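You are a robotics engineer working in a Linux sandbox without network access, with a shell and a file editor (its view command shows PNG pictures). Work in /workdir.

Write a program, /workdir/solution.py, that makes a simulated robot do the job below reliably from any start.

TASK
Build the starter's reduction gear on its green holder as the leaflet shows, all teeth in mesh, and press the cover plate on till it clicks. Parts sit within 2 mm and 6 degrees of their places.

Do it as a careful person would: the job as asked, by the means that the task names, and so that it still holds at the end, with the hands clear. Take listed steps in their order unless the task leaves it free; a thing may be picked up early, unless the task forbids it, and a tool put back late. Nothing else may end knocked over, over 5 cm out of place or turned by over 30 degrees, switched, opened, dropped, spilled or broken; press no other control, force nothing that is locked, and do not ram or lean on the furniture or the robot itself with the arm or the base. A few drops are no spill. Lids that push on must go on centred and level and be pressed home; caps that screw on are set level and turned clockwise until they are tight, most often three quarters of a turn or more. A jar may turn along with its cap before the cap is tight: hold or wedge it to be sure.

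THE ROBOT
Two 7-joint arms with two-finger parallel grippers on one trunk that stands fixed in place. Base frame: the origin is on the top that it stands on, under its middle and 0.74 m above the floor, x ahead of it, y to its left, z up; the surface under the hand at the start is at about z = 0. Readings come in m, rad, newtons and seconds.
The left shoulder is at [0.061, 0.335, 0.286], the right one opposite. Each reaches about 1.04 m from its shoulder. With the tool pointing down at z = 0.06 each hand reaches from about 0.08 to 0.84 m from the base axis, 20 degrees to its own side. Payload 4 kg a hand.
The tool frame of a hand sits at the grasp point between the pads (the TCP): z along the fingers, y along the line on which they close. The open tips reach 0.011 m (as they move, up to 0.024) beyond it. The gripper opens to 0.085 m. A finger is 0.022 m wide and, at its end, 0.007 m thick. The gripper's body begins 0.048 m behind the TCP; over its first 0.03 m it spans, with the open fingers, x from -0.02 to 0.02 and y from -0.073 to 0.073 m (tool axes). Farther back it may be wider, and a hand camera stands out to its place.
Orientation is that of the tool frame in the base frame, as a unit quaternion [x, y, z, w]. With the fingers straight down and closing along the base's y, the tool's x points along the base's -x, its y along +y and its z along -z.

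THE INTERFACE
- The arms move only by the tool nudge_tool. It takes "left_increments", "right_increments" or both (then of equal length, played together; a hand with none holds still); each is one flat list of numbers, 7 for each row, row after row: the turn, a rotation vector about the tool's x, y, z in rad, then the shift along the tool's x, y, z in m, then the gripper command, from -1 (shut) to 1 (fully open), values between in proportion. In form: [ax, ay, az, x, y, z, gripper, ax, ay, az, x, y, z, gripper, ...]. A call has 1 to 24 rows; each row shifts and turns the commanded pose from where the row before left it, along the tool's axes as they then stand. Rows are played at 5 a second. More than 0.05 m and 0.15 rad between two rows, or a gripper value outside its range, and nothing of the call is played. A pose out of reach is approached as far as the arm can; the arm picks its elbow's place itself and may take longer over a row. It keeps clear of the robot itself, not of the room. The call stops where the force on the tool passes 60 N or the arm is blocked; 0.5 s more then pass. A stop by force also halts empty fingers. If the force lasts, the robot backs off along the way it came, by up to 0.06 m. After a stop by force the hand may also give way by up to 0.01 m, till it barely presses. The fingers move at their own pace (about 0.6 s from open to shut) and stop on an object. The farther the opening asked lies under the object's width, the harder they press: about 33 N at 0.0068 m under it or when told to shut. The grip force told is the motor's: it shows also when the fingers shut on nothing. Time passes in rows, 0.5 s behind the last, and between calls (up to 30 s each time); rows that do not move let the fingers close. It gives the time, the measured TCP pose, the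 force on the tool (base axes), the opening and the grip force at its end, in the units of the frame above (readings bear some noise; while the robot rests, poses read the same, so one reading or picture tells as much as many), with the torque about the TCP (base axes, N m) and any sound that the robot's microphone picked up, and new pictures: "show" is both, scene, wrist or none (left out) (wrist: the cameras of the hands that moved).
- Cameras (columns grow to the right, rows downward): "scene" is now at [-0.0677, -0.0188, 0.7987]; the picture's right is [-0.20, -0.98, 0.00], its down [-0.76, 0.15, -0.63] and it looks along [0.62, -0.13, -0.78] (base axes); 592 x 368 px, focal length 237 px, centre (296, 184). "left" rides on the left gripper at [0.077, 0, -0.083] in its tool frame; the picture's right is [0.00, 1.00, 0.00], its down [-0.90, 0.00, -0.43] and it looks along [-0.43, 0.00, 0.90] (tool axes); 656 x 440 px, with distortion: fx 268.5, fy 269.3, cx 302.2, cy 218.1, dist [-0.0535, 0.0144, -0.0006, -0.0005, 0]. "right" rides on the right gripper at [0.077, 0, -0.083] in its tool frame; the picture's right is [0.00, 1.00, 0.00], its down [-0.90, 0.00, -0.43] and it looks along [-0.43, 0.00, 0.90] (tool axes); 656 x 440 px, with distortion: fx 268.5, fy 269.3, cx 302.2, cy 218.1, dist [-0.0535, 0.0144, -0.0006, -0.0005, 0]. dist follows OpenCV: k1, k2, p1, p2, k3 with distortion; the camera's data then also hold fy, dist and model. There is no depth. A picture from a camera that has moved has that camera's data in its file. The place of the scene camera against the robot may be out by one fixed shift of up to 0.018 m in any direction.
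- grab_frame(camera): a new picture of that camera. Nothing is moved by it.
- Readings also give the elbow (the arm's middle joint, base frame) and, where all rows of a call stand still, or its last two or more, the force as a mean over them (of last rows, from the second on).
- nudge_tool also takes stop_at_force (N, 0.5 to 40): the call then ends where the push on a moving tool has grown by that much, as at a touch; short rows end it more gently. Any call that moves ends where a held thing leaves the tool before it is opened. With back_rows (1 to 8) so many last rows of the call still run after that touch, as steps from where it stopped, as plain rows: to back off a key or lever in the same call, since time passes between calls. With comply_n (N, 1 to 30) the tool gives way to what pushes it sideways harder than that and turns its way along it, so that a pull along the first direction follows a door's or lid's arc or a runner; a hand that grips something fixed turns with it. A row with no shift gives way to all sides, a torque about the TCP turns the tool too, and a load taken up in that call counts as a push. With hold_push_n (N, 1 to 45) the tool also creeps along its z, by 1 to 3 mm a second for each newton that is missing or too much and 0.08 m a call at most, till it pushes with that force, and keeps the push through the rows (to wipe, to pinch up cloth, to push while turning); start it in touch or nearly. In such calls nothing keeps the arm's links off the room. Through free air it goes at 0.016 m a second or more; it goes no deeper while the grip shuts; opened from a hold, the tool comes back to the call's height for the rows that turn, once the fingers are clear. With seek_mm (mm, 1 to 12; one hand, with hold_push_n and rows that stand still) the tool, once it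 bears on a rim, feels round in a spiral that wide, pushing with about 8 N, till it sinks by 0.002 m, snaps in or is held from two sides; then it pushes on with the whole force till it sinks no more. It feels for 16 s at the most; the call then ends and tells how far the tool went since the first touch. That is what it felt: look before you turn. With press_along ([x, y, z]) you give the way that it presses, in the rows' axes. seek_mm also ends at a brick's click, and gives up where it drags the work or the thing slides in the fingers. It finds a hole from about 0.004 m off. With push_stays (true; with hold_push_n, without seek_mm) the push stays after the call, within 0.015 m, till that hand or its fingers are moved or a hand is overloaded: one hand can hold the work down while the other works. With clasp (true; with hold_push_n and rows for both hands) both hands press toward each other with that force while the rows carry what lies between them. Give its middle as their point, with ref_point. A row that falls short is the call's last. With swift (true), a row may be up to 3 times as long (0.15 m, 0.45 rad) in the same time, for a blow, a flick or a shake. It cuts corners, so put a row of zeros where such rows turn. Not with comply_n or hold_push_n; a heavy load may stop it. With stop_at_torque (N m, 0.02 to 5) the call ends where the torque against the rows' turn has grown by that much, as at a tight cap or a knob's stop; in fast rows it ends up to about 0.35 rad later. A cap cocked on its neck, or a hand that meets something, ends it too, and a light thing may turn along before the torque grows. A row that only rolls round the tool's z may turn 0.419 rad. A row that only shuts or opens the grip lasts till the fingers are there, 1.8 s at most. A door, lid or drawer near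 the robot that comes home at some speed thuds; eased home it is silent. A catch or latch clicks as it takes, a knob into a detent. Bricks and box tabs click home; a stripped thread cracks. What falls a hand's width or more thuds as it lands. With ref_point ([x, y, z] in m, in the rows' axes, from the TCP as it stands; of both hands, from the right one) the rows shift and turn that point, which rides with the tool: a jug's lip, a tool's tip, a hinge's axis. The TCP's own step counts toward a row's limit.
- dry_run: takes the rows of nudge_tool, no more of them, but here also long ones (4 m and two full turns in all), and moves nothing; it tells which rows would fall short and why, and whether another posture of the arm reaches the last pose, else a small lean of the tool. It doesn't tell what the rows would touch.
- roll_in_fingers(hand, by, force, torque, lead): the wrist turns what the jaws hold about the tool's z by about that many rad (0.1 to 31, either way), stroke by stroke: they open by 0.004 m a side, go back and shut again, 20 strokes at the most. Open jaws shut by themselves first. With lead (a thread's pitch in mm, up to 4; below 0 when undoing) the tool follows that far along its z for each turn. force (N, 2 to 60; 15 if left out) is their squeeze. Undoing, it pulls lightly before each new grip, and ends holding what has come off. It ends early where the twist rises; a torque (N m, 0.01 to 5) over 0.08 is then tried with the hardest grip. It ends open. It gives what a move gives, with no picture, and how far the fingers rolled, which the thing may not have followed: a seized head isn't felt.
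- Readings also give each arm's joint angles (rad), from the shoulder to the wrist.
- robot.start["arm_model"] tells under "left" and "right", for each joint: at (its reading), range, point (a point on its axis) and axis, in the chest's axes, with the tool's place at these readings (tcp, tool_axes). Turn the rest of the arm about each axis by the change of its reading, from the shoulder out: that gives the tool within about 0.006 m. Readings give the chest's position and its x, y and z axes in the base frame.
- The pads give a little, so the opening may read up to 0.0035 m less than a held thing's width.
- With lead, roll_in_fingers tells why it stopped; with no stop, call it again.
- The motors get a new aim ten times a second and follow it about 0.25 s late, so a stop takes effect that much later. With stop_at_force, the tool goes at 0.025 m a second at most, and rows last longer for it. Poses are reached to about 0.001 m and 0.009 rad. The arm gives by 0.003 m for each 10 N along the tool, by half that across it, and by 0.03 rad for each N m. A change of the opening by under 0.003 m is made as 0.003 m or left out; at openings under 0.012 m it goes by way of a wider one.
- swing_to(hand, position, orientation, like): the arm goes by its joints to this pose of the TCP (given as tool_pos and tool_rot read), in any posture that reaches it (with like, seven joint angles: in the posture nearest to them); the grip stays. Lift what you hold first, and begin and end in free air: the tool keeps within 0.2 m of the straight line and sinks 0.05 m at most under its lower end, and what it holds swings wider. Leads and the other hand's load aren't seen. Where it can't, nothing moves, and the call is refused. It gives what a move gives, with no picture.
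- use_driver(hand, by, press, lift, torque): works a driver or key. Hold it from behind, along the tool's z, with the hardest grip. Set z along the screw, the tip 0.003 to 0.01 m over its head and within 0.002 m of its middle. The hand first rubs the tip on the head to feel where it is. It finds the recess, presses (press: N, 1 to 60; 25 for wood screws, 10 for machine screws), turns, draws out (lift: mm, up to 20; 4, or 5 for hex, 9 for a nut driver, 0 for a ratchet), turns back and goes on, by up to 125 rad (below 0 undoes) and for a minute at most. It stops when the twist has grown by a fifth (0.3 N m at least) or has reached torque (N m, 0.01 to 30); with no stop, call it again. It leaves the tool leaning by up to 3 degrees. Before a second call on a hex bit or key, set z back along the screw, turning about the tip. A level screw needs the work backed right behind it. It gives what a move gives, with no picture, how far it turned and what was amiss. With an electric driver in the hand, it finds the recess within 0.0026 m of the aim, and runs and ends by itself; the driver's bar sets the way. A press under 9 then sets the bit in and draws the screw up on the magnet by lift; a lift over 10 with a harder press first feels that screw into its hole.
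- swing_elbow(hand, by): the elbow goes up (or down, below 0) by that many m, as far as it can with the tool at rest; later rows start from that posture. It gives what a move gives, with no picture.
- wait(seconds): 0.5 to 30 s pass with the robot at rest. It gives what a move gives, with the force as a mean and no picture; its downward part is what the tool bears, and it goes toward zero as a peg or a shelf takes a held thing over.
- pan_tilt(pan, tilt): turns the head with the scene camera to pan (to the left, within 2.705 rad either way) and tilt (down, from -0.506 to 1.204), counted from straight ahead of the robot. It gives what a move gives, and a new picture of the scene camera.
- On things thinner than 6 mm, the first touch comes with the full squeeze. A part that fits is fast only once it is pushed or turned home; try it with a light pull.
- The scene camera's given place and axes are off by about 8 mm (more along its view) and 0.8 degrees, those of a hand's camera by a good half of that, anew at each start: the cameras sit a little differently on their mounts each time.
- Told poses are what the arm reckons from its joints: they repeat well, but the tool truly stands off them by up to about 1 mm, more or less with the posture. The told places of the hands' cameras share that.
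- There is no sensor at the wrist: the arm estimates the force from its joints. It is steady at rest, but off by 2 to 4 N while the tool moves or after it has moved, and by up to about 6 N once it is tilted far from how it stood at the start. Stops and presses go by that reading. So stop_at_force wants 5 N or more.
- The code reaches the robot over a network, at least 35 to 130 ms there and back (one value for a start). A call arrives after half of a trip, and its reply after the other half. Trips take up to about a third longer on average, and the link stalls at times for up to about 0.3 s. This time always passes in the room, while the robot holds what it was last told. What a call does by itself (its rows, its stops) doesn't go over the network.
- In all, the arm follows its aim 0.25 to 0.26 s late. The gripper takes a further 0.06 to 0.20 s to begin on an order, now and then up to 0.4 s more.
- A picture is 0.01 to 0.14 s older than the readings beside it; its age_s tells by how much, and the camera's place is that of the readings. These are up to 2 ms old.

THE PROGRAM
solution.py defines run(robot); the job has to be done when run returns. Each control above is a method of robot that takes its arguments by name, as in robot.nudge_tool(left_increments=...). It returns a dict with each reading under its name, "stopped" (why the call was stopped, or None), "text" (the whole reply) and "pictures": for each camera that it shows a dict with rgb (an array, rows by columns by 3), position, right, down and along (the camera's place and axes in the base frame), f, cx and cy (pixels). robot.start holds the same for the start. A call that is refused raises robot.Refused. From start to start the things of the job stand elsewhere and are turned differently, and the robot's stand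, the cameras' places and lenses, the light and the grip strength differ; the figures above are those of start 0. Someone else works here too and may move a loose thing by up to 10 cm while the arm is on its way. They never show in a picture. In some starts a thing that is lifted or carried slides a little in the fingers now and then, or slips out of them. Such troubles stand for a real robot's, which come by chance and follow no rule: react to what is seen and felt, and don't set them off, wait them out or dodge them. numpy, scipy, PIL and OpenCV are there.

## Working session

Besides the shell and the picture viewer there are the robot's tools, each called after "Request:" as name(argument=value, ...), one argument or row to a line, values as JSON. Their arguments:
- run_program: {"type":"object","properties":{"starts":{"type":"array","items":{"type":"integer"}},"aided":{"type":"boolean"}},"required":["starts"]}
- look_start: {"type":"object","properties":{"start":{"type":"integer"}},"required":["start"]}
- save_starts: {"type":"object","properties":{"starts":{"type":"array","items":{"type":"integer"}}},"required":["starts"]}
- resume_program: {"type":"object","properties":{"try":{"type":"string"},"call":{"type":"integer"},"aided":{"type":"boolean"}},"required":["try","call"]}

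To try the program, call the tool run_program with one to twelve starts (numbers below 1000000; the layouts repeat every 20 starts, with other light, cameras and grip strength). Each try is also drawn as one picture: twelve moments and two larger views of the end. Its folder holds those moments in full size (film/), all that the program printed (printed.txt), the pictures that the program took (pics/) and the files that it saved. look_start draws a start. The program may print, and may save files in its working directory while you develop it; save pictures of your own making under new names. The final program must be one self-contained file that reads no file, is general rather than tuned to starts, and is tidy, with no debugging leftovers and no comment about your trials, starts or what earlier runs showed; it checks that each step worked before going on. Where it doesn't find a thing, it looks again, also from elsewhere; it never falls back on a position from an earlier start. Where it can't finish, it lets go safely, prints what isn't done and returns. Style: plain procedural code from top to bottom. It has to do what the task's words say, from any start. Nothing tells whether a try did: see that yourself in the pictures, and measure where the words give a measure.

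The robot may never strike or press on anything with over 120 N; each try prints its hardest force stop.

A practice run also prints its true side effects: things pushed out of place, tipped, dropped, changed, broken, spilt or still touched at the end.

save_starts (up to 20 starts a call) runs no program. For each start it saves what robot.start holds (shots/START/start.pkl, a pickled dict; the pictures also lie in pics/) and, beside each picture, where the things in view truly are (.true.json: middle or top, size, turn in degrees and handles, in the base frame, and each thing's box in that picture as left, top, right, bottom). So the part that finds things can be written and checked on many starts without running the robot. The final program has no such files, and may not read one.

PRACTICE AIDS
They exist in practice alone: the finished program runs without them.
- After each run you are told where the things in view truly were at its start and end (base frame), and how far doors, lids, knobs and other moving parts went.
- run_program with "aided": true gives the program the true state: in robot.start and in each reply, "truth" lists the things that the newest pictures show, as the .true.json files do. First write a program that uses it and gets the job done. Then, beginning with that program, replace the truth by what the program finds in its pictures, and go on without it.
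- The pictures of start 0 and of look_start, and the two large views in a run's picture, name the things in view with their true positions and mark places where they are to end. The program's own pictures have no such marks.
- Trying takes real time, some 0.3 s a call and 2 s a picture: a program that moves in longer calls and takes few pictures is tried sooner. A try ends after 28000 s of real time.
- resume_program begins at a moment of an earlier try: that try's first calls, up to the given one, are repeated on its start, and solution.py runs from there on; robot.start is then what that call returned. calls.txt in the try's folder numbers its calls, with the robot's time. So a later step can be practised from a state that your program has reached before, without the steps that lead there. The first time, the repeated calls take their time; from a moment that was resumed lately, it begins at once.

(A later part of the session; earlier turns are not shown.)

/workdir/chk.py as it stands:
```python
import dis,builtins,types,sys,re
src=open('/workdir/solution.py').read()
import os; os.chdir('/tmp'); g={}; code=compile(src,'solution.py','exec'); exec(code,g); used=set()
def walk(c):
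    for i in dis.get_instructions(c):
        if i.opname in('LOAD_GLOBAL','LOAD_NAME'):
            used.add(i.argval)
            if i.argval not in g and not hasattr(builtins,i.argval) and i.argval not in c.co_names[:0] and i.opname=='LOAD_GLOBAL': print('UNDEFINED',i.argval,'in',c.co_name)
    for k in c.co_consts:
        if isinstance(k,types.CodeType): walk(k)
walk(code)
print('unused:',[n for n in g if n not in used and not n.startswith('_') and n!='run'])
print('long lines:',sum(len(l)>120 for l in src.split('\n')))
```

```bash
cd /workdir && sed -n 880,1380p solution.py
```

```text
    (wood,), _ = tint_shares(views, [WOOD], centre, 500, 63, 2)
    score = score * (along(wood, arc(22, 0, 60), 2) > 0.5)
    if score.max() > 0.42:
        state['block'] = np.r_[points[peak(score)][:2], 0, yaws[best[peak(score)]]]


def seen_from(name, xy):
    """The spot in the axes of the holder, the block or the leaflet."""
    return moved(np.r_[xy[:2], 0], np.linalg.inv(frame(state[name])))[:2]


def on_block(xy):
    return 'block' in state and (np.abs(seen_from('block', xy)) < (65, 30)).all()


def could_lie(xy):
    """Whether a loose thing could be at this spot: not on the holder's tower or bolts, nor on or behind the leaflet."""
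    (x, y), (behind, beside) = seen_from('holder', xy), seen_from('leaflet', xy)
    on_tower, on_bolt = math.hypot(x, y) < 34, math.hypot(abs(x - 12.5) - 50.5, abs(y) - 48) < 10
    return not (on_tower or on_bolt or behind > (0 if abs(beside) < 230 else 150))


def ground(shape, xy):
    """The height of what the form would rest on at this spot, or None if it could not be there."""
    x, y = seen_from('holder', xy)
    if not could_lie(xy):
        return None
    if shape is STANDING['sun']:
        return None if 'block' in state and np.linalg.norm(seen_from('block', xy)) > 160 else 0
    if on_block(xy) and shape['around'] < 30:
        return 63
    return 6 if -50 < x < 75 and abs(y) < 60 else 0


def patches(shape, views, centre, half):
    """Spots where the form's tint lies on bare ground as it would on the part, each with how much so."""
    cell, spots = 1.5 if half < 200 else 2.0, []
    face, around = np.vstack([arc(radius, 0, 90) for radius in shape['face']]), arc(shape['around'], 0, 90)
    levels = [(0, centre, half)]
    if 'block' in state and shape['kind'] in state['may lie']:
        levels.append((63, state['block'], 100))
    for rise, *area in levels:
        (share, *bare), points = tint_shares(views, [shape['tint'], WOOD, GREEN], *area, shape['level'] + rise, cell)
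        score = along(share, face, cell) - along(share, around, cell)
        score *= np.minimum(2 * along(sum(bare), around, cell), 1)
        for spot in best_cells(score, round(min(shape['around'], 30) / cell), 0.3, 80):
            height = ground(shape, points[spot][:2])
            if height is not None and abs(height - rise) < 10:
                spots.append((score[spot], np.r_[points[spot][:2], height]))
    return sorted(spots, key=lambda spot: -spot[0])[:10]


def stands_out(thing, view):
    """How much of a narrow band round the thing's silhouette shows bare ground."""
    body = silhouette(view, [surface(thing)])
    band = (cv2.dilate(body, np.ones((9, 9))) > cv2.dilate(body, np.ones((3, 3)))) & (view['clear'] > 0)
    bare = cv2.inRange(view['tints'], *WOOD) | cv2.inRange(view['tints'], *GREEN)
    return np.count_nonzero(bare[band]) / max(1, band.sum())


def fills(thing, view):
    """How much of the thing's body is seen to be unlike the bare table."""
    unlike_table = (cv2.inRange(view['tints'], *PLAIN) == 0) * view['clear'].astype(np.float32)
    return sample(unlike_table, project(view, surface(thing))).mean()


def sharpest(views, point, size):
    """The view that best shows a thing of this size at the point, or None."""
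    def dimness(view):
        _, weight, about = overhead(view, point, size, point[2], size / 2)
        covered = (weight == 0) | hidden(view, about)
        return view['eye'][2] + 2 * np.linalg.norm(view['eye'][:2] - point[:2]) + 600 * covered.mean()

    showing = [view for view in views if overhead(view, point, 12, point[2], 12)[1].min() > 0]
    return min(showing, default=None, key=dimness)


def flattened(outline, view, near, level):
    """The outline, if it stood near that spot, as the view throws it on the level."""
    scale = (view['eye'][2] - level) / (view['eye'][2] - outline[:, 2:3])
    under = view['eye'][:2] - near[:2]
    return np.c_[under + (outline[:, :2] - under) * scale, np.full(len(outline), level), outline[:, 3:]]


def refine(shape, views, place):
    """The form's place, fitted to the views, and how well it fits. It counts as upright unless it clearly leans."""
    def scene(place):
        return [(view, placed(shape['outline'], place)) for view in views]

    if shape['tilt']:
        place, sure = fit(scene, place, [3, 3, 1, 0.1, shape['tilt'], shape['tilt']])
        if np.hypot(*place[4:]) > 0.08:
            return place, sure
        top = moved(np.array([0, 0, shape['level']]), frame(place))
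        place = pose(*top[:2], floor_of(views[0]['camera']), place[3])
    return fit(scene, place, [3, 3, 0.2 + 8 * shape['tilt'], 0.1 * bool(shape['period']), 0, 0])


def judged(shape, view, place):
    """The thing of this form that fits best from that place on, with how sure that is."""
    place, sure = refine(shape, [view], place)
    thing = {'form': shape, 'place': place, 'sure': sure}
    if shape['around'] < 30:
        thing['sure'] *= stands_out(thing, view)
    elif shape is LYING_CARRIER:
        thing['sure'] *= 1.2  # its round edges are faint
    return thing


def pin_down(shape, view, near):
    """The thing of this form that fits best close to a spot, with how sure that is."""
    floor, size = floor_of(view['camera']) + near[2], np.abs(shape['outline'][:, :2]).max()
    cell, slack = min(max(size / 40, 0.5), 1.3), 4 + size / 2
    yaws = np.arange(0, shape['period'] or 0.01, min(0.12, 2 * cell / size))
    outlines = [flattened(placed(shape['outline'], [0, 0, floor, yaw]), view, near, shape['level'] + floor)
                for yaw in yaws]
    score, best, points = match([view], outlines, near, 1.2 * size + slack, cell)
    score = score * (np.linalg.norm(points[..., :2] - near[:2], axis=-1) < slack)
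    found = [judged(shape, view, pose(*points[spot][:2], floor, yaws[best[spot]]))
             for spot in best_cells(score, 1, 0.7 * score.max() - 0.01, 3)]
    return max(found, key=lambda thing: thing['sure'])


def search(kind, views, centre, half):
    """The things of this kind that the views show round the centre, the surest first."""
    found, wanted = [], PARTS[kind]['count'] - built(kind)
    others = [thing for thing in state['loose'] if thing['form']['kind'] != kind and thing['sure'] > 0.7]
    for shape in FORMS:
        sought = shape is STANDING[kind] or shape['kind'] == kind and kind in state['may lie']
        for share, near in patches(shape, views, centre, half) if sought else ():
            view = sharpest(views, near + [0, 0, shape['level']], extent(kind))
            if view and sum(thing['sure'] > 0.78 for thing in found) < wanted:
                thing = pin_down(shape, view, near)
                thing['sure'] *= min(1, share / 0.75) ** 0.5 * (1 if shape is STANDING[kind] else 0.9)
                found += [] if listed(thing, others) else [thing]
    found.sort(key=lambda thing: -thing['sure'])
    return [thing for k, thing in enumerate(found) if thing['sure'] > 0.45 and not listed(thing, found[:k])]


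def listed(thing, things):
    """Whether one of the things takes up this one's spot."""
    bodies = (np.vstack([surface(other), other['place'][:3]]) for other in things)
    return any(distance(points, thing['place']) < 8 for points in bodies)


def tint_along(view, place, a, b):
    return sample(view['tints'], project(view, placed(edge(a, b, 5), place)[:, :3])).mean(axis=0)


def shows_slot(view, place):
    """Whether an upright damper, seen from above, is darker in its middle than at its two ends."""
    light = [tint_along(view, place, (-2, y, 14), (2, y, 14))[2] for y in (-6, -1.5, 0, 1.5, 6)]
    return min(light[0], light[4]) - min(light[1:4]) > 0.11


def slot_angle(view, place):
    """The direction in which a lying damper's slot opens: there the table's warm tint shows through."""
    ahead, behind = (tint_along(view, place, (x, -1.5, 8), (x, 1.5, 8))[0] for x in (5, -5))
    return place[3] + (0 if ahead > behind else TURN / 2)


def is_upturned(view, place):
    """Whether a ring lies upside down: then a slanting view shows its lugs lower than its rim."""
    flush, sunk = (find_edges(view, placed(LUGS, raised(place, -by)), 1.5)[2].mean() for by in (0, 4))
    return sunk > flush + 0.1


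def tooth_angle(view, place):
    """The direction of one of a planet's 18 teeth."""
    circles = np.stack([placed(arc(radius, 11.5, 180), np.r_[place[:3], 0])[:, :3] for radius in (10.4, 10.9, 11.4)])
    shade = sample(view['tones'], project(view, circles), cv2.INTER_CUBIC)[..., 2].mean(axis=0)
    return np.angle(np.sum(shade * np.exp(18j * (np.arange(180) + 0.5) * TURN / 180))) / 18


# ---------------------------------------------------------------- finding a part that lies askew

def middle(kind):
    return np.array([0, 0, (BODY[kind][:, 2].min() + BODY[kind][:, 2].max()) / 2])


def extent(kind):
    return float(np.linalg.norm(BODY[kind] - middle(kind), axis=1).max())


@functools.cache
def aspects(kind, count=200):
    """Directions all round the part, and the outline about its middle that it shows to each of them."""
    solid, step = SOLID[kind], extent(kind) / 14
    heights, bearings = np.linspace(-0.995, 0.995, count), 2.4 * np.arange(count)
    ways = np.array([(*polar(math.sqrt(1 - z * z), bearing), z) for z, bearing in zip(heights, bearings)])
    edges, outlines = sharp_edges(solid, step), []
    for way, bearing in zip(ways, bearings):
        lines = [edges]
        for piece in (piece for piece in solid if piece['round']):
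            (_, _, low), (radius, _, high) = piece['corners']
            lines += [placed(edge((*xy, low), (*xy, high), math.ceil((high - low) / step)), piece['place'])
                      for xy in (polar(radius, bearing + TURN / 4), polar(radius, bearing - TURN / 4))]
        lines = np.vstack(lines)
        lines = lines[~inside(solid, lines[:, None, :3] + np.arange(0.5, 28)[:, None] * step * way).any(axis=1)]
        outlines.append(lines[np.linspace(0, len(lines) - 1, 96).astype(int)])
    return ways, np.array(outlines) - np.r_[middle(kind), 0, 0, 0]


def outlines_in(view, kind, centres, turns, every=1):
    """What the part shows to the view with its middle at each of the centres, turned so: points and directions."""
    (ways, outlines), back = aspects(kind), turns.inv().as_matrix()
    outline = outlines[:, ::every][np.argmax(turns.inv().apply(view['eye'] - centres) @ ways.T, axis=1)]
    return outline[..., :3] @ back, outline[..., 3:] @ back


def agreement(kind, views, fields, centres, turns, every):
    """For each of these places of the part: how well its edges follow the views' grain and keep to likely pixels."""
    total = 0
    for thing in (thing for thing in built_things() if thing['form']['kind'] == kind):
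        total = total - 9 * (np.linalg.norm(centres - thing['place'][:3] - middle(kind), axis=1) < 6)
    for view, field in zip(views, fields):
        points, directions = outlines_in(view, kind, centres, turns, every)
        pixels = project(view, points + centres[:, None])
        u, v = np.moveaxis(project(view, points + centres[:, None] + 0.2 * directions) - pixels, -1, 0)
        first, second, likely = np.moveaxis(sample(field, pixels), -1, 0)
        length = np.hypot(u, v) + 1e-6
        edges = np.sum((first * (u * u - v * v) - second * 2 * u * v) / length, axis=1) / length.sum(axis=1)
        total = total + edges + 0.5 * likely.mean(axis=1)
    return total / len(views)


def any_side(kind):
    """The part's tint, lit or in shade."""
    return {'bush': BROWN, 'cover': YELLOW}.get(kind, METAL)


def unexplained(view):
    """The view with only those pixels clear that no known thing covers."""
    things = [surface(thing) for thing in state['loose'] + built_things() if thing['sure'] > 0.75]
    known = silhouette(view, things + ROBOT + [moved(BODY['leaflet'], frame(state['leaflet']))])
    return dict(view, clear=view['clear'] * (1 - cv2.dilate(known, np.ones((5, 5)))))


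def marked(view, kind, before=None):
    """Marks the pixels that may show such a part: they have its tint, and have changed since the picture before."""
    likely = cv2.inRange(view['tints'], *any_side(kind)) / np.float32(255)
    if before:
        level = moved(arc(45, 85, 12)[:, :3], frame(state['holder']))
        warp, _ = cv2.findHomography(project(before, level), project(view, level))
        old = cv2.warpPerspective(before['tones'], warp, likely.shape[::-1])
        change = cv2.GaussianBlur(np.log((view['tones'] + 1) / (old + 1)), (0, 0), 1.2)
        change -= np.median(overhead(dict(view, change=change), state['holder'], 45, 85, 2, 'change')[0], axis=(0, 1))
        likely *= np.clip(10 * np.linalg.norm(change, axis=2) - 0.6, 0, 1)
    return dict(view, likely=cv2.dilate(cv2.GaussianBlur(likely, (0, 0), 1), np.ones((5, 5))) * view['clear'])


def locate(kind, views, spot, half, feet):
    """The part, in any attitude, that the marked views show best near the spot, its foot between the two heights.

    Many places are drawn by lot; the best of them are jolted about ever more finely, and weeded out.
    """
    random, size = np.random.default_rng(len(state['misses'])), extent(kind)
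    turns = Rotation.from_quat(random.normal(size=(30000, 4)))
    below = ((BODY[kind][::7] - middle(kind)) @ turns.as_matrix()[:, 2].T).min(axis=0)
    centres = np.c_[spot[:2] + random.uniform(-half, half, (len(turns), 2)), random.uniform(*feet, len(turns)) - below]
    for slack, kept in zip(np.geomspace(size / 4, 0.25, 14), np.geomspace(1500, 12, 14).astype(int)):
        fields, every = [], 3 if kept > 100 else 1
        for view in views:
            blur = 0.8 * slack * view['f'] / np.linalg.norm(view['eye'] - centres[0])
            field = np.dstack([grain(view['tones']) * (1 + blur / 2), view['clear']]) * view['likely'][..., None]
            fields.append(cv2.GaussianBlur(field, (0, 0), blur))
        best = np.argsort(-agreement(kind, views, fields, centres, turns, every))[:kept]
        tries = 2000 * every // kept
        jolts = random.normal(size=(kept * tries, 6)) * random.uniform(0.2, 1.2, (kept * tries, 1)) * slack
        jolts[::tries] = 0
        centres = centres[best.repeat(tries)] + jolts[:, :3]
        turns = Rotation.from_rotvec(jolts[:, 3:] * 1.3 / size) * turns[best.repeat(tries)]
        scores = agreement(kind, views, fields, centres, turns, every).reshape(kept, tries)
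        best = scores.argmax(axis=1) + tries * np.arange(kept)
        centres, turns, scores = centres[best], turns[best], scores.max(axis=1)
    best = [np.argmax(scores)]
    outlines = [np.concatenate(outlines_in(view, kind, centres[best], turns[best]), axis=2)[0] for view in views]
    place, sure = fit(lambda place: [(view, placed(outline, place)) for view, outline in zip(views, outlines)],
                      [*centres[best][0], 0, 0, 0], [1, 1, 1.5, *[1.5 / size] * 3], (2, 1.5, 1.5))
    own = frame(place) @ frame([0, 0, 0, *turns[best].as_euler('ZYX')[0]]) @ frame(-middle(kind))
    own[2, 3] += 0.7  # rounded edges make a part look smaller, and so lower, than it is
    return askew(kind, own, sure * min(1, scores.max()))


def askew(kind, own, sure):
    """The thing whose own axes lie so, in a form made for the occasion."""
    if kind in ('bush', 'planet') and own[2, 2] < 0:
        own = own @ frame([0, 0, 12, 0, 0, TURN / 2])
    place = pose(*moved(middle(kind), own)[:2], state['holder'][2])
    origin, grips = np.linalg.inv(frame(place)) @ own, []
    for points, way, width in PINCHES[kind]:
        points, way = moved(points, origin), origin[:3, :3] @ way
        top = np.average(points, axis=0, weights=np.exp(points[:, 2]))
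        grips += [(*top, math.atan2(-x, y), width, math.asin(z)) for x, y, z in (way, -way) if abs(z) < 0.72]
    return {'form': {'kind': kind, 'grips': grips, 'origin': place_of(origin)}, 'place': place, 'sure': sure}


def strangers(kind, views, centre, half):
    """Things round the centre that are not listed, and have about the tint and the size of such a part."""
    size, views = extent(kind), [unexplained(view) for view in views]
    tints = [any_side(kind), WOOD, GREEN, ANY]
    (share, wood, green, seen), points = tint_shares(views, tints, centre, half, size / 3, 2.5)
    bare, seen = (along(part, arc(size + 15, 0, 90), 2.5) for part in (wood + green, seen))
    score = cv2.GaussianBlur(share, (0, 0), size / 6) * np.clip(5 * bare / (seen + 0.05) - 2.75, 0, 1)
    things = [{'form': STANDING[kind], 'place': points[cell], 'sure': 0.6 + score[cell] / 2}
              for cell in best_cells(score, round(size / 4), 0.2, 40)]
    things = [thing for thing in things if could_lie(thing['place']) and thing['place'][0] > -40]
    return sorted((thing for thing in things if not listed(thing, state['loose'])), key=promise, reverse=True)[:3]


# ---------------------------------------------------------------- looking about

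def by_holder(x, y):
    return moved(np.array([x, y, 0]), frame(state['holder']))[:2]


def holder_for(hand):
    """The holder's place as this hand reckons it."""
    return state['holder seen by'].get(hand, state['holder'])


def floor_of(hand):
    return holder_for(hand)[2]


def camera_over(xy, z, yaw):
    """The pose at this height that brings the hand's camera right over the point."""
    return pose(*(xy[:2] + polar(77, yaw)), z, yaw)


def look(hand, q, height=SKY):
    """The picture that the hand's camera takes at the pose, or None if it doesn't get there."""
    return picture(hand) if go(hand, q, height, show='wrist') else None


def look_down(hand, xy, yaw, z=SKY, back=0):
    """A picture of the spot from as nearly above it as the hand can; best at this yaw, and this far back."""
    for more, up in ((0, 0), (50, 0), (-30, 70), (100, 40), (160, 90)):
        for turn in (0, 0.5, -0.5, 1.1, -1.1, 1.8, -1.8, 2.6, -2.6):
            q = wound(hand, camera_over(xy[:2] - polar(back + more, yaw + turn), z + up, yaw + turn))
            view = strain(hand, q) < 2.2 and room([q], OPEN, np.vstack(ROBOT)) > 40 and look(hand, q, z)
            if view:
                return view
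    return None


def look_round(hand, spot, z):
    """Pictures of the spot from three sides."""
    state['width'][hand] = OPEN
    yaw = state['aim'][hand][3]
    aside = yaw + math.copysign(1.6, middle_yaw(hand, spot) - yaw)
    views = [look_down(hand, spot, yaw, z, 28), look_down(hand, spot, yaw, z, 75), look_down(hand, spot, aside, z, 55)]
    return [view for view in views if view]


def find_holder():
    """Looks for the holder in the pictures at hand, then with the head turned this way and that."""
    views = [picture(camera) for camera in state['reply']['pictures']]
    for pan in (0.0, 0.6, -0.6, None):
        place, sure = max((spot_holder(view, (320, 0), 400) for view in views), key=lambda found: found[1])
        if sure > 0.5:
            state['holder'] = np.r_[place[:2], 0, nearest(place[3], 0)]
            state['leaflet'] = np.r_[by_holder(150, 0), state['holder'][2:]]
            return True
        if pan is not None:
            state['reply'] = state['robot'].pan_tilt(pan=pan, tilt=1.0)
            views = [picture('scene')]
    return False


def survey(hand, wide):
    """Pictures all round the holder and of the hand's side of the table. The first also show the camera's mount."""
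    side, views = SIDE[hand], []
    if not take_turn(hand):
        return []
    state['width'][hand] = OPEN
    for turn, z, back in ((-2.3, 265, 30), (-1.5, 140, 0), (-0.8, 265, -30), (0.0, 140, 60), (0.8, 265, 30),
                          (1.6, 140, 0), (2.3, 265, -30)):
        yaw = middle_yaw(hand, state['holder']) + side * turn
        views.append(look(hand, camera_over(state['holder'][:2] - polar(back, yaw), z, yaw)))
    if hand not in state['mount'] and calibrate(hand, [view for view in views if view]):
        state['holder'] = state['holder seen by'][hand]
    for q in (pose(190, side * 90, 265, side * 2.6), pose(340, side * 330, 265, side * 2.7),
              camera_over(by_holder(40, side * 280), 265, state['holder'][3] + side * TURN / 4)):
        views.append(look(hand, wound(hand, q), 265))
    for x, y in ((30, 480), (30, 680), (-200, 680)) if wide else ():
        views.append(look_down(hand, by_holder(x, side * y), state['aim'][hand][3], 300))
    return [mounted(view, state['mount'][hand]) for view in views if view and hand in state['mount']]


def take_stock(wide=False):
    """Looks over the table and lists the loose things on it."""
    views = [view for hand in sorted(HANDS, key=lambda hand: hand != state['at work']) for view in survey(hand, wide)]
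    if not views:
        return
    find_leaflet(views)
    find_block(views)
    state['loose'], centre, half = [], by_holder(-80, 0), 800 if wide else 500
    for kind in sorted(dict.fromkeys(missing()), key=lambda kind: PARTS[kind]['count'] + (kind == 'damper')):
        note(search(kind, views, centre, half), missing().count(kind) + 1)
    if not len(state['clutter']):
        note_clutter(views, centre, half)
    suspect(strangers(missing()[0], views, centre, half))


def note_clutter(views, centre, half):
    """Notes the spots where something lies that is none of the gear's parts, as far as they are known."""
    (plain, seen), points = tint_shares(views, [PLAIN, ANY], centre, half, 5, 4)
    clutter = points[seen - plain > 0.5][:, :2]
    for kind, part in PARTS.items():
        for thing in listed_as(kind)[:part['count']]:
            clutter = clutter[np.linalg.norm(clutter - thing['place'][:2], axis=1) > extent(kind) + 15]
    state['clutter'] = clutter


def look_about(kind, spot):
    """Lists the things of this kind that two high pictures show round the spot."""
    hand = state['at work']
    state['width'][hand] = OPEN
    state['may lie'].add(kind)
    views = [look_down(hand, spot, middle_yaw(hand, spot) + turn, 240, 40) for turn in (-TURN / 4, TURN / 4)]
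    views = [view for view in views if view]
    if views:
        note(search(kind, views, spot, 260), missing().count(kind) + 1)
        suspect(strangers(kind, views, spot, 260))


def suspect(things):
    """Adds to the things that are worth a closer look."""
    for thing in state['suspects']:
        if all(distance(thing['place'], new['place']) > 20 for new in things):
            things.append(thing)
    state['suspects'] = sorted((thing for thing in things if promise(thing) > 0.3), key=promise, reverse=True)[:3]


def note(things, most):
    """Adds the most promising of the things to the list. Of two that take up one spot, the surer stays."""
    for thing in sorted(things, key=promise, reverse=True)[:most]:
        rivals = [other for other in state['loose'] if listed(thing, [other]) or listed(other, [thing])]
        if promise(thing) > 0.3 and all(other['sure'] < thing['sure'] for other in rivals):
            strike(*rivals)
            state['loose'].append(thing)


def strike(*things):
    state['loose'] = [other for other in state['loose'] if not any(other is thing for thing in things)]


def promise(thing):
    """How likely the thing is one of the gear's parts, which lie about its holder, and is to be had."""
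    away, cluttered = distance(state['holder'], thing['place']), distance(state['clutter'], thing['place']) < 5
    misses = sum(distance(spot, thing['place']) < 15 for kind, spot in state['misses'] if kind == thing['form']['kind'])
    far = np.clip((away - 420) / 80, 0, 1)
    return thing['sure'] - away / 2500 - 0.2 * far - (0.15 + 0.5 * far) * cluttered - 0.15 * misses


def listed_as(kind):
    """The listed things of this kind that are worth going for, the most promising first."""
    things = [thing for thing in state['loose'] if thing['form']['kind'] == kind and promise(thing) > 0.3]
    return sorted(things, key=promise, reverse=True)


def built(kind):
    return state['built'].count(kind)


def missing():
    return [kind for kind, part in PARTS.items() for _ in range(part['count'] - built(kind))]


# ---------------------------------------------------------------- picking a part up

# How the fingers can come at a grip: their lean, their shift to the side and how much wider than the part they open.
APPROACHES = [(0, 0, 12)] + [(side * lean, -side * 4, 12) for lean in (0.3, 0.6, 0.8) for side in (1, -1)]
CRAMPED = [(lean, shift, 5) for lean, shift, _ in APPROACHES] + [(0, 7, 5), (0, -7, 5)]


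def lean_of(matrix):
    return math.acos(np.clip(matrix[2, 2], -1, 1))


def is_askew(shape):
    return 'outline' not in shape


def is_small(kind):
    return extent(kind) < 25


def rests(shape, relation):
    """The forms in which a part can be set down, if it is held so; the most useful first.

    Each comes with its rank and with its place in the hand's axes. A part that was taken up askew is
    only turned as far upright as the hand can lean, and finds its rest by itself.
    """
    kind, own = shape['kind'], relation @ frame(shape['origin'])
    if is_askew(shape):
        centre, slant, bearing = moved(middle(kind), own), lean_of(own), math.atan2(own[1, 2], own[0, 2])
        return [(max(0, slant - lean) * extent(kind) / 15, None, frame([*centre, bearing, min(slant, lean)]))
                for lean in (1.05, 0.9, 0.7, 0.4, 0)]
    forms = [(rank, rest, own @ frame([0, 0, 0, turn]) @ np.linalg.inv(frame(rest['origin'])))
```

```bash
cd /workdir && sed -n 1380,1896p solution.py
```

```text
    forms = [(rank, rest, own @ frame([0, 0, 0, turn]) @ np.linalg.inv(frame(rest['origin'])))
             for rank, rest in enumerate(rest for rest in FORMS if rest['kind'] == kind)
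             for turn in (0, STANDING[kind]['period'])]
    return [option for option in forms if lean_of(option[2]) < 0.9]


def approaches(shape):
    """Pairs of a grip and a way to come at it. For a part that lies askew, a great many are drawn by lot."""
    small = is_small(shape['kind'])
    if not is_askew(shape):
        return list(itertools.product(shape['grips'], APPROACHES + CRAMPED * small))
    random = np.random.default_rng(len(state['misses']))
    low, high = ((1.8, -0.95, -9.5, 2.5), (6, 0.95, 9.5, 10)) if small else ((4, -1.1, -7, 6), (11, 1.1, 7, 14))
    return [((*grip[:5], bite, grip[5]), approach) for grip, (bite, *approach)
            in zip(random.choice(shape['grips'], 6000), random.uniform(low, high, (6000, 4)))]


def detour_of(hand, shape, relation):
    """How far from the gear a part is that is held so, and how awkward it is to put in.

    The detour is 0 if the part can go straight into the gear, 1 if it has first to be stood on the table,
    and more if it has first to be laid down in another way.
    """
    kind, own = shape['kind'], relation @ frame(shape['origin'])
    if is_askew(shape):
        return 1 + (lean_of(own) > 2.2), 0
    if lean_of(own) < PARTS[kind]['lean']:
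        awkward = min(strain(hand, q) for q in entries(hand, kind, own))
        if awkward < 10:
            return 0, awkward
    return 1 + rests(shape, relation)[0][0], 0


def grasp_options(thing):
    """The ways to close on the thing without touching anything else, the best first."""
    shape, points, options = thing['form'], obstacles(thing), []
    for (x, y, z, yaw, width, bite, roll), (lean, shift, spare) in approaches(shape):
        depth, opened = min(bite, (z - 1.6 - 7.5 * math.sin(abs(lean))) / math.cos(lean)), min(width + spare, OPEN)
        grip = frame([x, y, z, yaw, 0, roll])
        hold = grip @ frame([0, 0, 0, 0, lean]) @ frame([shift, 0, tip_reach(width) - depth])
        q, back = place_of(frame(thing['place']) @ hold), pose(*(frame(thing['place']) @ grip)[:3, 2])
        hands = [hand for hand in HANDS if strain(hand, wound(hand, q)) < 10]
        gap = room([q, q + 5 * back, q + 40 * back], opened, points, enough=0.3) if hands else 0
        if gap < (0.3 if is_askew(shape) else 1.2) or is_askew(shape) and fouls(q, back, width, opened, thing, points):
            continue
        slant = lean_of(np.linalg.inv(frame(shape['origin'])) @ hold)
        tilted = abs(lean) + 3 * abs(roll) + (2 if is_small(shape['kind']) else 5) * slant
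        cramped = max(0, 10 - gap) / 4 + 1 / gap + (12 - spare) / 3
        unsure = width / 8 - min(depth, 11 - abs(shift)) / 1.5
        for hand in hands:
            goal, (detour, awkward) = wound(hand, q), detour_of(hand, shape, np.linalg.inv(hold))
            bother = 0.7 * (hand != state['at work']) + 0.1 * abs(goal[3] - state['aim'][hand][3])
            options.append({'hand': hand, 'pose': goal, 'hover': goal + (max(depth, 2) + 14) * back,
                            'width': width, 'open': opened, 'detour': detour,
                            'cost': strain(hand, goal) + awkward + tilted + cramped + unsure + bother})
    return sorted(options, key=lambda plan: (plan['detour'], plan['cost']))


def fouls(q, back, width, opened, thing, others):
    """Whether the hand meets the thing as it comes in from the back, or anything but the grip as it closes."""
    return min(room([q + way * back for way in (0, 10, 25)], opened, surface(thing)),
               room([q], width + 2, np.vstack([surface(thing), others]))) < 0.1


def over(plan):
    return at_height(plan['hover'], max(plan['hover'][2] + 5, 120))


def choose_grasp(thing):
    """The best of the ways to take the thing that an arm reaches, or None."""
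    options = grasp_options(thing)
    for detour, hand in dict.fromkeys((plan['detour'], plan['hand']) for plan in options):
        plans = [plan for plan in options if plan['detour'] == detour and plan['hand'] == hand]
        for plan in plans[:16] if hand in state['mount'] and take_turn(hand) else ():
            state['width'][hand] = plan['open']
            if way_to(hand, over(plan), then=[plan['pose']], but=thing):
                return plan
    return None


def revisit(thing, view):
    """Strikes the thing off the list, and lists it anew if the close picture shows it there or near by."""
    strike(thing)
    if view is None:
        return None
    kind, near = thing['form']['kind'], thing['place'][:2]
    seen = max(pin_down(thing['form'], view, np.r_[near, ground(thing['form'], near) or 0]),
               judged(thing['form'], view, thing['place']), key=lambda seen: seen['sure'])
    if seen['sure'] < 0.7:
        found = [seen] + search(kind, [view], near, 130)
        seen = max(found, key=lambda seen: seen['sure'] - 0.2 * (distance(seen['place'], near) > 20))
    if seen['sure'] < 0.55 or promise(seen) < 0.2:
        return None
    if seen['form'] is STANDING['planet']:
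        seen['place'][3] = tooth_angle(view, seen['place'])
    elif seen['form'] is LYING_DAMPER:
        seen = judged(LYING_DAMPER, view, pose(*seen['place'][:3], slot_angle(view, seen['place'])))
    elif seen['form'] is STANDING['damper'] or seen['form'] is BLANK_DAMPER:
        seen['form'] = STANDING['damper'] if shows_slot(view, seen['place']) else BLANK_DAMPER
    strike(*(other for other in state['loose'] if listed(other, [seen])))
    state['loose'].append(seen)
    return seen


def holds(hand):
    return state['held'] is not None and abs(opening(hand) - state['held']['width']) < 2


def withdraw(hand, width, z=SKY):
    """Opens the fingers this far and draws them straight up."""
    set_fingers(hand, width)
    state['held'] = None
    move(hand, [at_height(state['aim'][hand], max(z, state['aim'][hand][2] + 20))], step=25)


def aloft(q):
    """The pose, at the height at which the held part passes over the gear."""
    return at_height(q, max(SKY, (125 if built('sun') else 110) + q[2] - moved(load_points(), frame(q))[:, 2].min()))


def still_there(plan, thing, above):
    """Checks the thing's place in a picture from close above it. Gives the pose in which to close on it, or None."""
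    shape, q, close = thing['form'], plan['pose'], picture(plan['hand'])
    relation = np.linalg.inv(frame(thing['place'])) @ frame(q)
    place, sure = refine(shape, [close], thing['place'])
    if sure < 0.4 or np.abs(place_of(frame(place) @ relation) - q)[:2].max() > 3:
        return None
    if shape is STANDING['ring'] and is_upturned(close, place):
        thing.update(askew('ring', frame(place) @ frame([0, 0, 14, 0, 0, TURN / 2]), 1.0))
        return None
    thing['place'], _ = refine(shape, [above, close], thing['place'])
    target = place_of(frame(thing['place']) @ relation)
    return np.r_[target[:3], nearest(target[3], q[3]), target[4:]]


def grasp(plan, thing, above=None):
    """Comes down over the thing, closes on it and lifts it. Tells whether it got hold of it."""
    hand, q = plan['hand'], None
    state['width'][hand] = plan['open']
    if (go(hand, over(plan), then=[plan['pose']], but=thing)
            and move(hand, [plan['hover']], step=15, show='wrist', stop_at_force=12)):
        q = still_there(plan, thing, above) if above else plan['pose']
    if q is not None:
        move(hand, [q + plan['hover'] - plan['pose'], q], step=5, stop_at_force=9)
    if q is not None and measured(hand)[2] < q[2] + 2.5:
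        set_fingers(hand, max(0.0, plan['width'] - 8))
        miss = place_of(np.linalg.inv(frame(measured(hand))) @ frame(q))
        place = place_of(frame(miss * pose(1, 0, 1, 0, 1, 0)) @ np.linalg.inv(frame(q)) @ frame(thing['place']))
        if abs(opening(hand) - plan['width']) < (2 if above else 3.5):
            state['held'] = {'form': thing['form'], 'width': opening(hand), 'place': place}
            strike(thing)
            if move(hand, [raised(q, 8)], step=4):
                move(hand, [aloft(q)], step=25)
            return True
    withdraw(hand, plan['open'])
    return False


def fetch(thing):
    """Takes a close look at the thing and lifts it. Gives the way in which it was taken, or None."""
    kind, plan, tried = thing['form']['kind'], choose_grasp(thing), False
    for _ in range(4):
        hand = state['at work']
        state['width'][hand] = OPEN
        yaw = (plan['pose'] if plan else state['aim'][hand])[3]
        above = look_down(hand, thing['place'], yaw, back=0 if is_small(kind) else 15)
        expected, thing = thing['place'], revisit(thing, above)
        if thing is None:
            state['misses'].append((kind, expected))
            return look_about(kind, expected)
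        plan, shift = choose_grasp(thing), distance(thing['place'], expected)
        if plan is None and shift < 25:
            break
        if plan and plan['hand'] == hand and shift < 25:
            if grasp(plan, thing, None if tried and shift < 2 else above):
                return plan
            if is_askew(thing['form']):
                strike(thing)
                set_right(thing)
                return None
            tried = True
    strike(thing)
    return investigate(kind, thing['place'])


def handy(shape, place, detour):
    """Whether a part that rests there could be taken with ease, and with no longer a detour than this."""
    return any(plan['detour'] <= detour and strain(plan['hand'], plan['pose']) < 1.5
               for plan in grasp_options({'form': shape, 'place': place}))


def put_down(hand):
    """Sets the held part on a free patch of the table, standing if the hand can lean so far.

    Gives the spot where the part was last held, or None if it is listed in its new place.
    """
    held, points, floor, options = state['held'], obstacles(), floor_of(hand), []
    move(hand, [aloft(state['aim'][hand])], step=25)
    spots = [by_holder(x, y) for x in range(-190, 101, 35) for y in range(-280, 281, 35)]
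    gaps = [distance(points[points[:, 2] < SKY], xy) for xy in spots]
    size = extent(held['form']['kind'])
    for rank, shape, relation in rests(held['form'], frame(held['place'])):
        q = place_of(np.linalg.inv(relation))
        foot = moved(load_points(), frame(q))[:, 2].min()
        fall = max(0, foot + 2.5 - hand_points(q, held['width'] + 12)[:, 2].min())
        for (xy, gap), yaw in itertools.product(zip(spots, gaps), np.arange(0, TURN, TURN / 8)):
            goal = wound(hand, place_of(frame([*xy, floor - foot + fall, yaw]) @ frame(q)))
            cost = strain(hand, goal) + strain(hand, wound(hand, pose(*xy, 30))) + max(0, size + 80 - gap) / 30
            cost += 5 * rank + max(0, fall - 8) / (4 if shape else 1) + 0.2 * abs(goal[3] - state['aim'][hand][3])
            options += [(cost, rank, goal, shape, pose(*xy, floor, yaw))] if gap > size + 25 else []
    for _, rank, q, shape, place in sorted(options, key=lambda option: option[0])[:120]:
        fits = holds(hand) and room([q], held['width'] + 12, points) > 3 and (not shape or handy(shape, place, rank))
        if fits and go(hand, raised(q, 30), aloft(q)[2], then=[q]):
            break
    else:
        q, shape = raised(state['aim'][hand], floor - moved(load_points(), frame(state['aim'][hand]))[:, 2].min()), None
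    if holds(hand) and move(hand, [raised(q, 6)], step=10, stop_at_force=9):
        move(hand, [raised(q, -1)], step=2, stop_at_force=6)
    known, spot = shape and holds(hand), moved(load_points(), frame(state['aim'][hand])).mean(axis=0)
    state['loose'] += [{'form': shape, 'place': place, 'sure': 1.0}] if known else []
    set_fingers(hand, min(held['width'] + 12, OPEN))
    state['held'] = None
    move(hand, [state['aim'][hand] + pose(*(frame(state['aim'][hand])[:3, 2] * (10 + 1.5 * size)))], step=12)
    withdraw(hand, state['width'][hand])
    return None if known else spot


def set_right(thing):
    """Takes up a part that lies askew and sets it on the table. Tells whether there was a way to try."""
    plan = choose_grasp(thing)
    if plan and grasp(plan, thing):
        look_about(thing['form']['kind'], put_down(plan['hand']))
    state['misses'].append((None, thing['place']))
    return plan is not None


def coax(thing, toward):
    """Sets the shut fingers on a part that they can't get round, and drags it a little toward a spot."""
    hand, points, others, options = state['at work'], surface(thing), obstacles(), []
    top = np.average(points, axis=0, weights=np.exp(points[:, 2]))
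    way = pose(*(toward[:2] - thing['place'][:2]), 0)
    way *= min(1, 18 / np.linalg.norm(way))
    for turn, lean, x, y in itertools.product(np.arange(-2, 2, 0.2), np.linspace(-0.9, 0.9, 7), (-7, 0, 7), (-4, 0, 4)):
        tip = frame([*top, middle_yaw(hand, top) + turn, lean])
        q = wound(hand, place_of(tip @ frame([x if abs(lean) < 0.1 else -11 * np.sign(lean), y, tip_reach(0)])))
        hover = q + pose(*tip[:3, 2]) * 40
        gap = room([*np.linspace(hover, q, 4), *np.linspace(q, q + way, 4) - pose(0, 0, 2)], 0, others, enough=0.1)
        merit = min(gap, 3) - 5 * (gap < 0.1) - strain(hand, q) - abs(lean) - abs(x) / 20 - abs(y) / 10
        options.append((merit, hover, q))
    _, hover, q = max(options, key=lambda option: option[0])
    state['width'][hand] = 0.0
    if not go(hand, at_height(hover, max(hover[2], SKY)), then=[hover, q]):
        return
    if move(hand, [hover], step=15, stop_at_force=12) and move(hand, [raised(q, 4)], step=5, stop_at_force=9):
        move(hand, [raised(q, -2)], step=1, stop_at_force=6)
        bear_down(hand, 7, way, stop_at_force=14)
    move(hand, [raised(state['aim'][hand], 4), state['aim'][hand] + hover - q], step=12)
    withdraw(hand, 0.0)


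def open_ground(thing):
    """The spot close by the thing that is farthest from all else."""
    points = obstacles(thing)
    return max(arc(25, 0, 24, thing['place'][:2]), key=lambda spot: distance(points[points[:, 2] < SKY], spot))


def investigate(kind, spot):
    """Looks closely at a spot on the table where such a part may lie askew, and sets it right."""
    hand = min(state['mount'], key=lambda hand: strain(hand, wound(hand, pose(*spot[:2], 60))))
    views = look_round(hand, spot, SKY + 15) if take_turn(hand) else []
    views, floor = [marked(unexplained(view), kind) for view in views], floor_of(hand) + 63 * on_block(spot)
    thing = locate(kind, views, spot, extent(kind) + 10, (floor, floor + 4)) if len(views) > 1 else None
    if not thing or thing['sure'] * np.median([fills(thing, view) * stands_out(thing, view) for view in views]) < 0.18:
        state['misses'].append((kind, spot))
        return
    strike(*(other for other in state['loose']
             if listed(other, [thing]) and (other['sure'] < 0.7 or other['form']['kind'] == kind)))
    if not set_right(thing):
        coax(thing, open_ground(thing))
        look_about(kind, spot)


# ---------------------------------------------------------------- putting a part into the gear

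def gear_place(hand):
    """The gear's axis on the table and the direction of its ear, as this hand reckons them."""
    return holder_for(hand) + state['play']


def homes(hand, kind, number=None):
    """The places, all alike, in which the part of this kind and number, or else the next one, is at home."""
    *axis, floor, ear = gear_place(hand)
    number = built(kind) if number is None else number
    pocket, pin = (first + number * TURN / 3 for first in (ear + TURN / 2, state['pin']))
    meshed = pin - (48 * (pin - ear - TURN / 2) - TURN / 2) / 18
    out, yaw, count = {'case': ((0, 0), ear, 1), 'damper': (polar(42.95, pocket), pocket, 2),
                       'ring': ((0, 0), pocket, 3), 'bush': (polar(18.75, pin), 0, 18),
                       'planet': (polar(18.75, pin), meshed, 18)}.get(kind, ((0, 0), pin, 18))
    return [pose(*np.add(axis, out), floor + PARTS[kind]['seat'], yaw + k * TURN / count) for k in range(count)]


def entries(hand, kind, relation):
    """The poses in which the hand would hold the part at home, given the place of its own axes in the hand's."""
    return [wound(hand, place_of(frame(home) @ np.linalg.inv(relation))) for home in homes(hand, kind)]


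def built_things():
    return [{'form': STANDING[kind], 'place': homes(state['at work'], kind, number)[0], 'sure': 1.0}
            for kind in PARTS for number in range(built(kind))]


def note_gear(view):
    """Notes how the case and the carrier's pins stand in a picture from above."""
    hand = view['camera']
    rim = placed(CASE_RIM, [0, 0, PARTS['case']['seat']])
    axis, sure = fit(lambda place: [(view, placed(rim, place))], holder_for(hand), [2, 2, 0.2, 0.03])
    if sure > 0.5:
        state['play'] = (axis - holder_for(hand)) * [0.5, 0.5, 0, 1]
    if built('carrier') and not built('sun'):
        bushes = [turned(placed(BUSH, [18.75, 0, 66]), yaw) for yaw in THIRDS[:built('bush')]]
        top = placed(np.vstack([threefold(PIN), *bushes]), [0, 0, PARTS['carrier']['seat']])
        yaws = state['pin'] + np.arange(-TURN / 6, TURN / 6, 0.02)
        outlines = [flattened(placed(top, [0, 0, axis[2], yaw]), view, axis, 90) for yaw in yaws]
        _, best, _ = match([view], outlines, axis, 30, 0.3)
        guess = [*axis[:3], yaws[best[len(best) // 2, len(best) // 2]]]
        state['pin'] = fit(lambda place: [(view, placed(top, place))], guess, [0.3, 0.3, 0.1, 0.05])[0][3]


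def seen_home(hand, kind):
    """How distinctly, from 0 to 1, a picture shows the next part of this kind in its place."""
    state['width'][hand] = OPEN
    view = look_down(hand, state['holder'], state['aim'][hand][3], back=28)
    if view is None:
        return 0.0
    note_gear(view)
    _, _, distinct, seen = find_edges(view, placed(MARKS[kind], homes(hand, kind)[0]), 2)
    return np.median(distinct[seen]) if seen.any() else 0.0


def insert(hand, kind, q):
    """Lowers the held part, feeling for its hole if need be, as far as the fingers can go with it."""
    part, width = PARTS[kind], state['held']['width']
    clear = 0 if kind == 'case' else floor_of(hand) + RIM + 1 - hand_points(q, width)[:, 2].min()
    drop = max(part['drop'], clear)
    lead = load_points()[np.argmin(moved(load_points(), frame(q))[:, 2])]
    for seek, twist in ((3, 0), (4, 0.12), (5, -0.12)):
        q = q + pose(0, 0, 0, twist * (kind in ('planet', 'sun')))
        hover = raised(q, part['entry'] + 4)
        move(hand, [hover], step=20)
        trim(hand, hover, 0.45, lead)
        for _ in range(2):
            if not holds(hand):
                return False
            if move(hand, [raised(q, drop)], step=2, stop_at_force=6):
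                return True
        bear_down(hand, 8, seek_mm=seek)
        miss = measured(hand) - q
        if miss[2] < max(drop, 6) + 2 and np.hypot(*miss[:2]) < seek + 2:
            return move(hand, [at_height(state['aim'][hand], q[2] + max(drop, miss[2]))], step=10)
        move(hand, [raised(state['aim'][hand], 20)], step=20)
    return False


def seat(hand, kind):
    """Carries the held part to the gear and lets it go once it has entered its place. Tells whether it did."""
    poses = entries(hand, kind, frame(state['held']['place']) @ frame(state['held']['form']['origin']))
    for q in sorted(poses, key=lambda q: strain(hand, q) + 0.2 * abs(q[3] - state['aim'][hand][3])):
        if holds(hand) and go(hand, aloft(q), then=[raised(q, PARTS[kind]['drop'])]):
            if not insert(hand, kind, q):
                return False
            withdraw(hand, state['held']['width'] + 7, state['aim'][hand][2] + 25)
            return True
    return False


def press_home(hand, kind):
    """Presses the part down with the finger tips, and tells whether they then rest where its top should be."""
    part = PARTS[kind]
    q = pose(*homes(hand, kind)[0][:2], floor_of(hand) + part['top'] + tip_reach(part['tips']), state['aim'][hand][3])
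    state['width'][hand] = part['tips']
    move(hand, [at_height(q, max(state['aim'][hand][2], q[2] + 20))])
    move(hand, [raised(q, 12)], step=8, stop_at_force=8)
    move(hand, [raised(q, -4)], step=2, stop_at_force=7)
    for force in part['press']:
        if measured(hand)[2] > q[2] + 1.5 or kind == 'cover' and 'snap' not in state['heard']:
            bear_down(hand, force)
    down = abs(measured(hand)[2] - q[2]) < 1.5
    withdraw(hand, part['tips'])
    return down


def clear_gear(kind, before, pressed):
    """Gets a part that has gone astray out of the gear, going by what has changed since the pictures before.

    Tells whether the part has fallen into its place instead, and is home.
    """
    hand = before[0]['camera']
    for _ in range(6):
        state['width'][hand] = OPEN
        views = [look(hand, old['tool']) for old in before] if take_turn(hand) else []
        views = [marked(view, kind, old) for view, old in zip(views, before) if view]
        if len(views) < 2:
            return False
        note_gear(views[0])
        stray = locate(kind, views, state['holder'], 48, (min(70, PARTS[kind]['seat'] + BODY[kind][:, 2].min()), 93))
        if stray['sure'] < 0.3:
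            return False
        own = frame(stray['place']) @ frame(stray['form']['origin'])
        if not pressed and lean_of(own) < 0.3 and distance(stray['place'], homes(hand, kind)[0]) < 3:
            pressed = True
            if press_home(hand, kind) and seen_home(hand, kind) > 0.5:
                return True
        elif not set_right(stray):
            coax(stray, gear_place(hand))
    return False


def build_in(kind):
    """Gets the next part of this kind into the gear, trying anew where that fails. Tells whether it is home."""
    before, surveys = look_round(state['at work'], state['holder'], SKY + extent(kind)), 0
    state['heard'] = ''
    for _ in range(24):
        if listed_as(kind):
            plan = fetch(listed_as(kind)[0])
        elif state['suspects']:
            plan = investigate(kind, state['suspects'].pop(0)['place'])
        elif surveys < 3:
            state['may lie'].add(kind)
            plan, surveys = take_stock(wide=surveys > 0), surveys + 1
        else:
            return False
        if plan is None:
            continue
        hand = plan['hand']
        seated = not plan['detour'] and seat(hand, kind)
        if seated and press_home(hand, kind) and seen_home(hand, kind) > 0.5:
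            return True
        last_seen = put_down(hand) if holds(hand) else state['aim'][hand]
        if last_seen is None:
            continue
        withdraw(hand, plan['open'])
        if before and distance(last_seen, state['holder']) < 140 and clear_gear(kind, before, seated):
            return True
        look_about(kind, last_seen)
    return False




# ---------------------------------------------------------------- the job

def begin(robot):
    state.clear()
    state.update({
        'robot': robot,
        'reply': robot.start,
        'heard': '',
        'at work': None,  # the hand that may move over the table; the other one is parked
        'mount': {},
        'holder seen by': {},
        'play': np.zeros(4),  # how the case sits off the holder's axes
        'pin': 0.0,  # the direction of the carrier's first pin
        'loose': [],
        'suspects': [],
        'misses': [],
        'clutter': np.zeros((0, 2)),
        'may lie': {'carrier'},
        'held': None,
        'built': []})
    state['aim'] = {hand: measured(hand) for hand in HANDS}
    state['trail'] = {hand: [] for hand in HANDS}
    state['width'] = {hand: OPEN for hand in HANDS}


def look_over():
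    if not find_holder():
        return
    park('left')
    if any(take_turn(hand) for hand in HANDS):
        take_stock()


def build():
    """Builds the parts in, in the order of the leaflet, as far as that goes."""
    while state['at work'] and missing() and build_in(missing()[0]):
        state['built'].append(missing()[0])
        state['suspects'] = []


def leave_off():
    """Sets down what is still held, and takes the hand away from the gear."""
    hand = state['at work']
    if hand and holds(hand):
        put_down(hand)
    if hand:
        park(hand)


def report():
    if 'holder' not in state:
        print('Not done: the green holder is nowhere to be seen, so no part is built in.')
    elif missing():
        print('Not done. Still to be built in: ' + ', '.join(missing()) + '.')
    elif 'snap' not in state['heard']:
        print('The gear is built and its cover is pressed down, but it was not heard to click.')
    else:
        print('The gear is built and its cover has clicked on.')


def run(robot):
    begin(robot)
    for step in (look_over, build, leave_off):
        try:
            step()
        except robot.Refused as refusal:
            print('The robot refused a step:', refusal)
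    report()
```

```bash
cd /workdir && cat build.sh; tail -c 60 src/70_seat.py | od -c | tail -4; head -c 100 src/90_run.py | od -c | head -3; ls src; python - <<'E'
import re
s=open('solution.py').read()
print([s[:m.start()].count('\n') for m in re.finditer(r'\n{4,}', s)])
E
```

```text
#!/bin/bash
cd /workdir
cat src/[0-9]*.py > solution.py
for f in "$@"; do cat dev/$f.py >> solution.py; done
python -c "import ast;ast.parse(open('solution.py').read())" && wc -l solution.py
0000020   k   _   a   b   o   u   t   (   k   i   n   d   ,       l   a
0000040   s   t   _   s   e   e   n   )  \n                   r   e   t
0000060   u   r   n       F   a   l   s   e  \n  \n  \n
0000074
0000000  \n  \n   #       -   -   -   -   -   -   -   -   -   -   -   -
0000020   -   -   -   -   -   -   -   -   -   -   -   -   -   -   -   -
*
10_head.py
15_shapes.py
17_parts.py
20_motion.py
30_vision.py
35_room.py
40_holder.py
45_search.py
47_askew.py
50_survey.py
60_pick.py
70_seat.py
90_run.py
[1823]
```

```bash
cd /workdir && python - <<'E'
p='src/70_seat.py'
s=open(p).read().rstrip('\n')+'\n'
open(p,'w').write(s)
E
./build.sh && python chk.py && grep -n "truth\|open(\|pickle\|imwrite\|sleep" solution.py; cp solution.py solution_final_a.py; md5sum solution.py
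```

```text
1894 solution.py
unused: []
long lines: 0
91d912820fc8d62d700cb78d402d2a5f  solution.py
```

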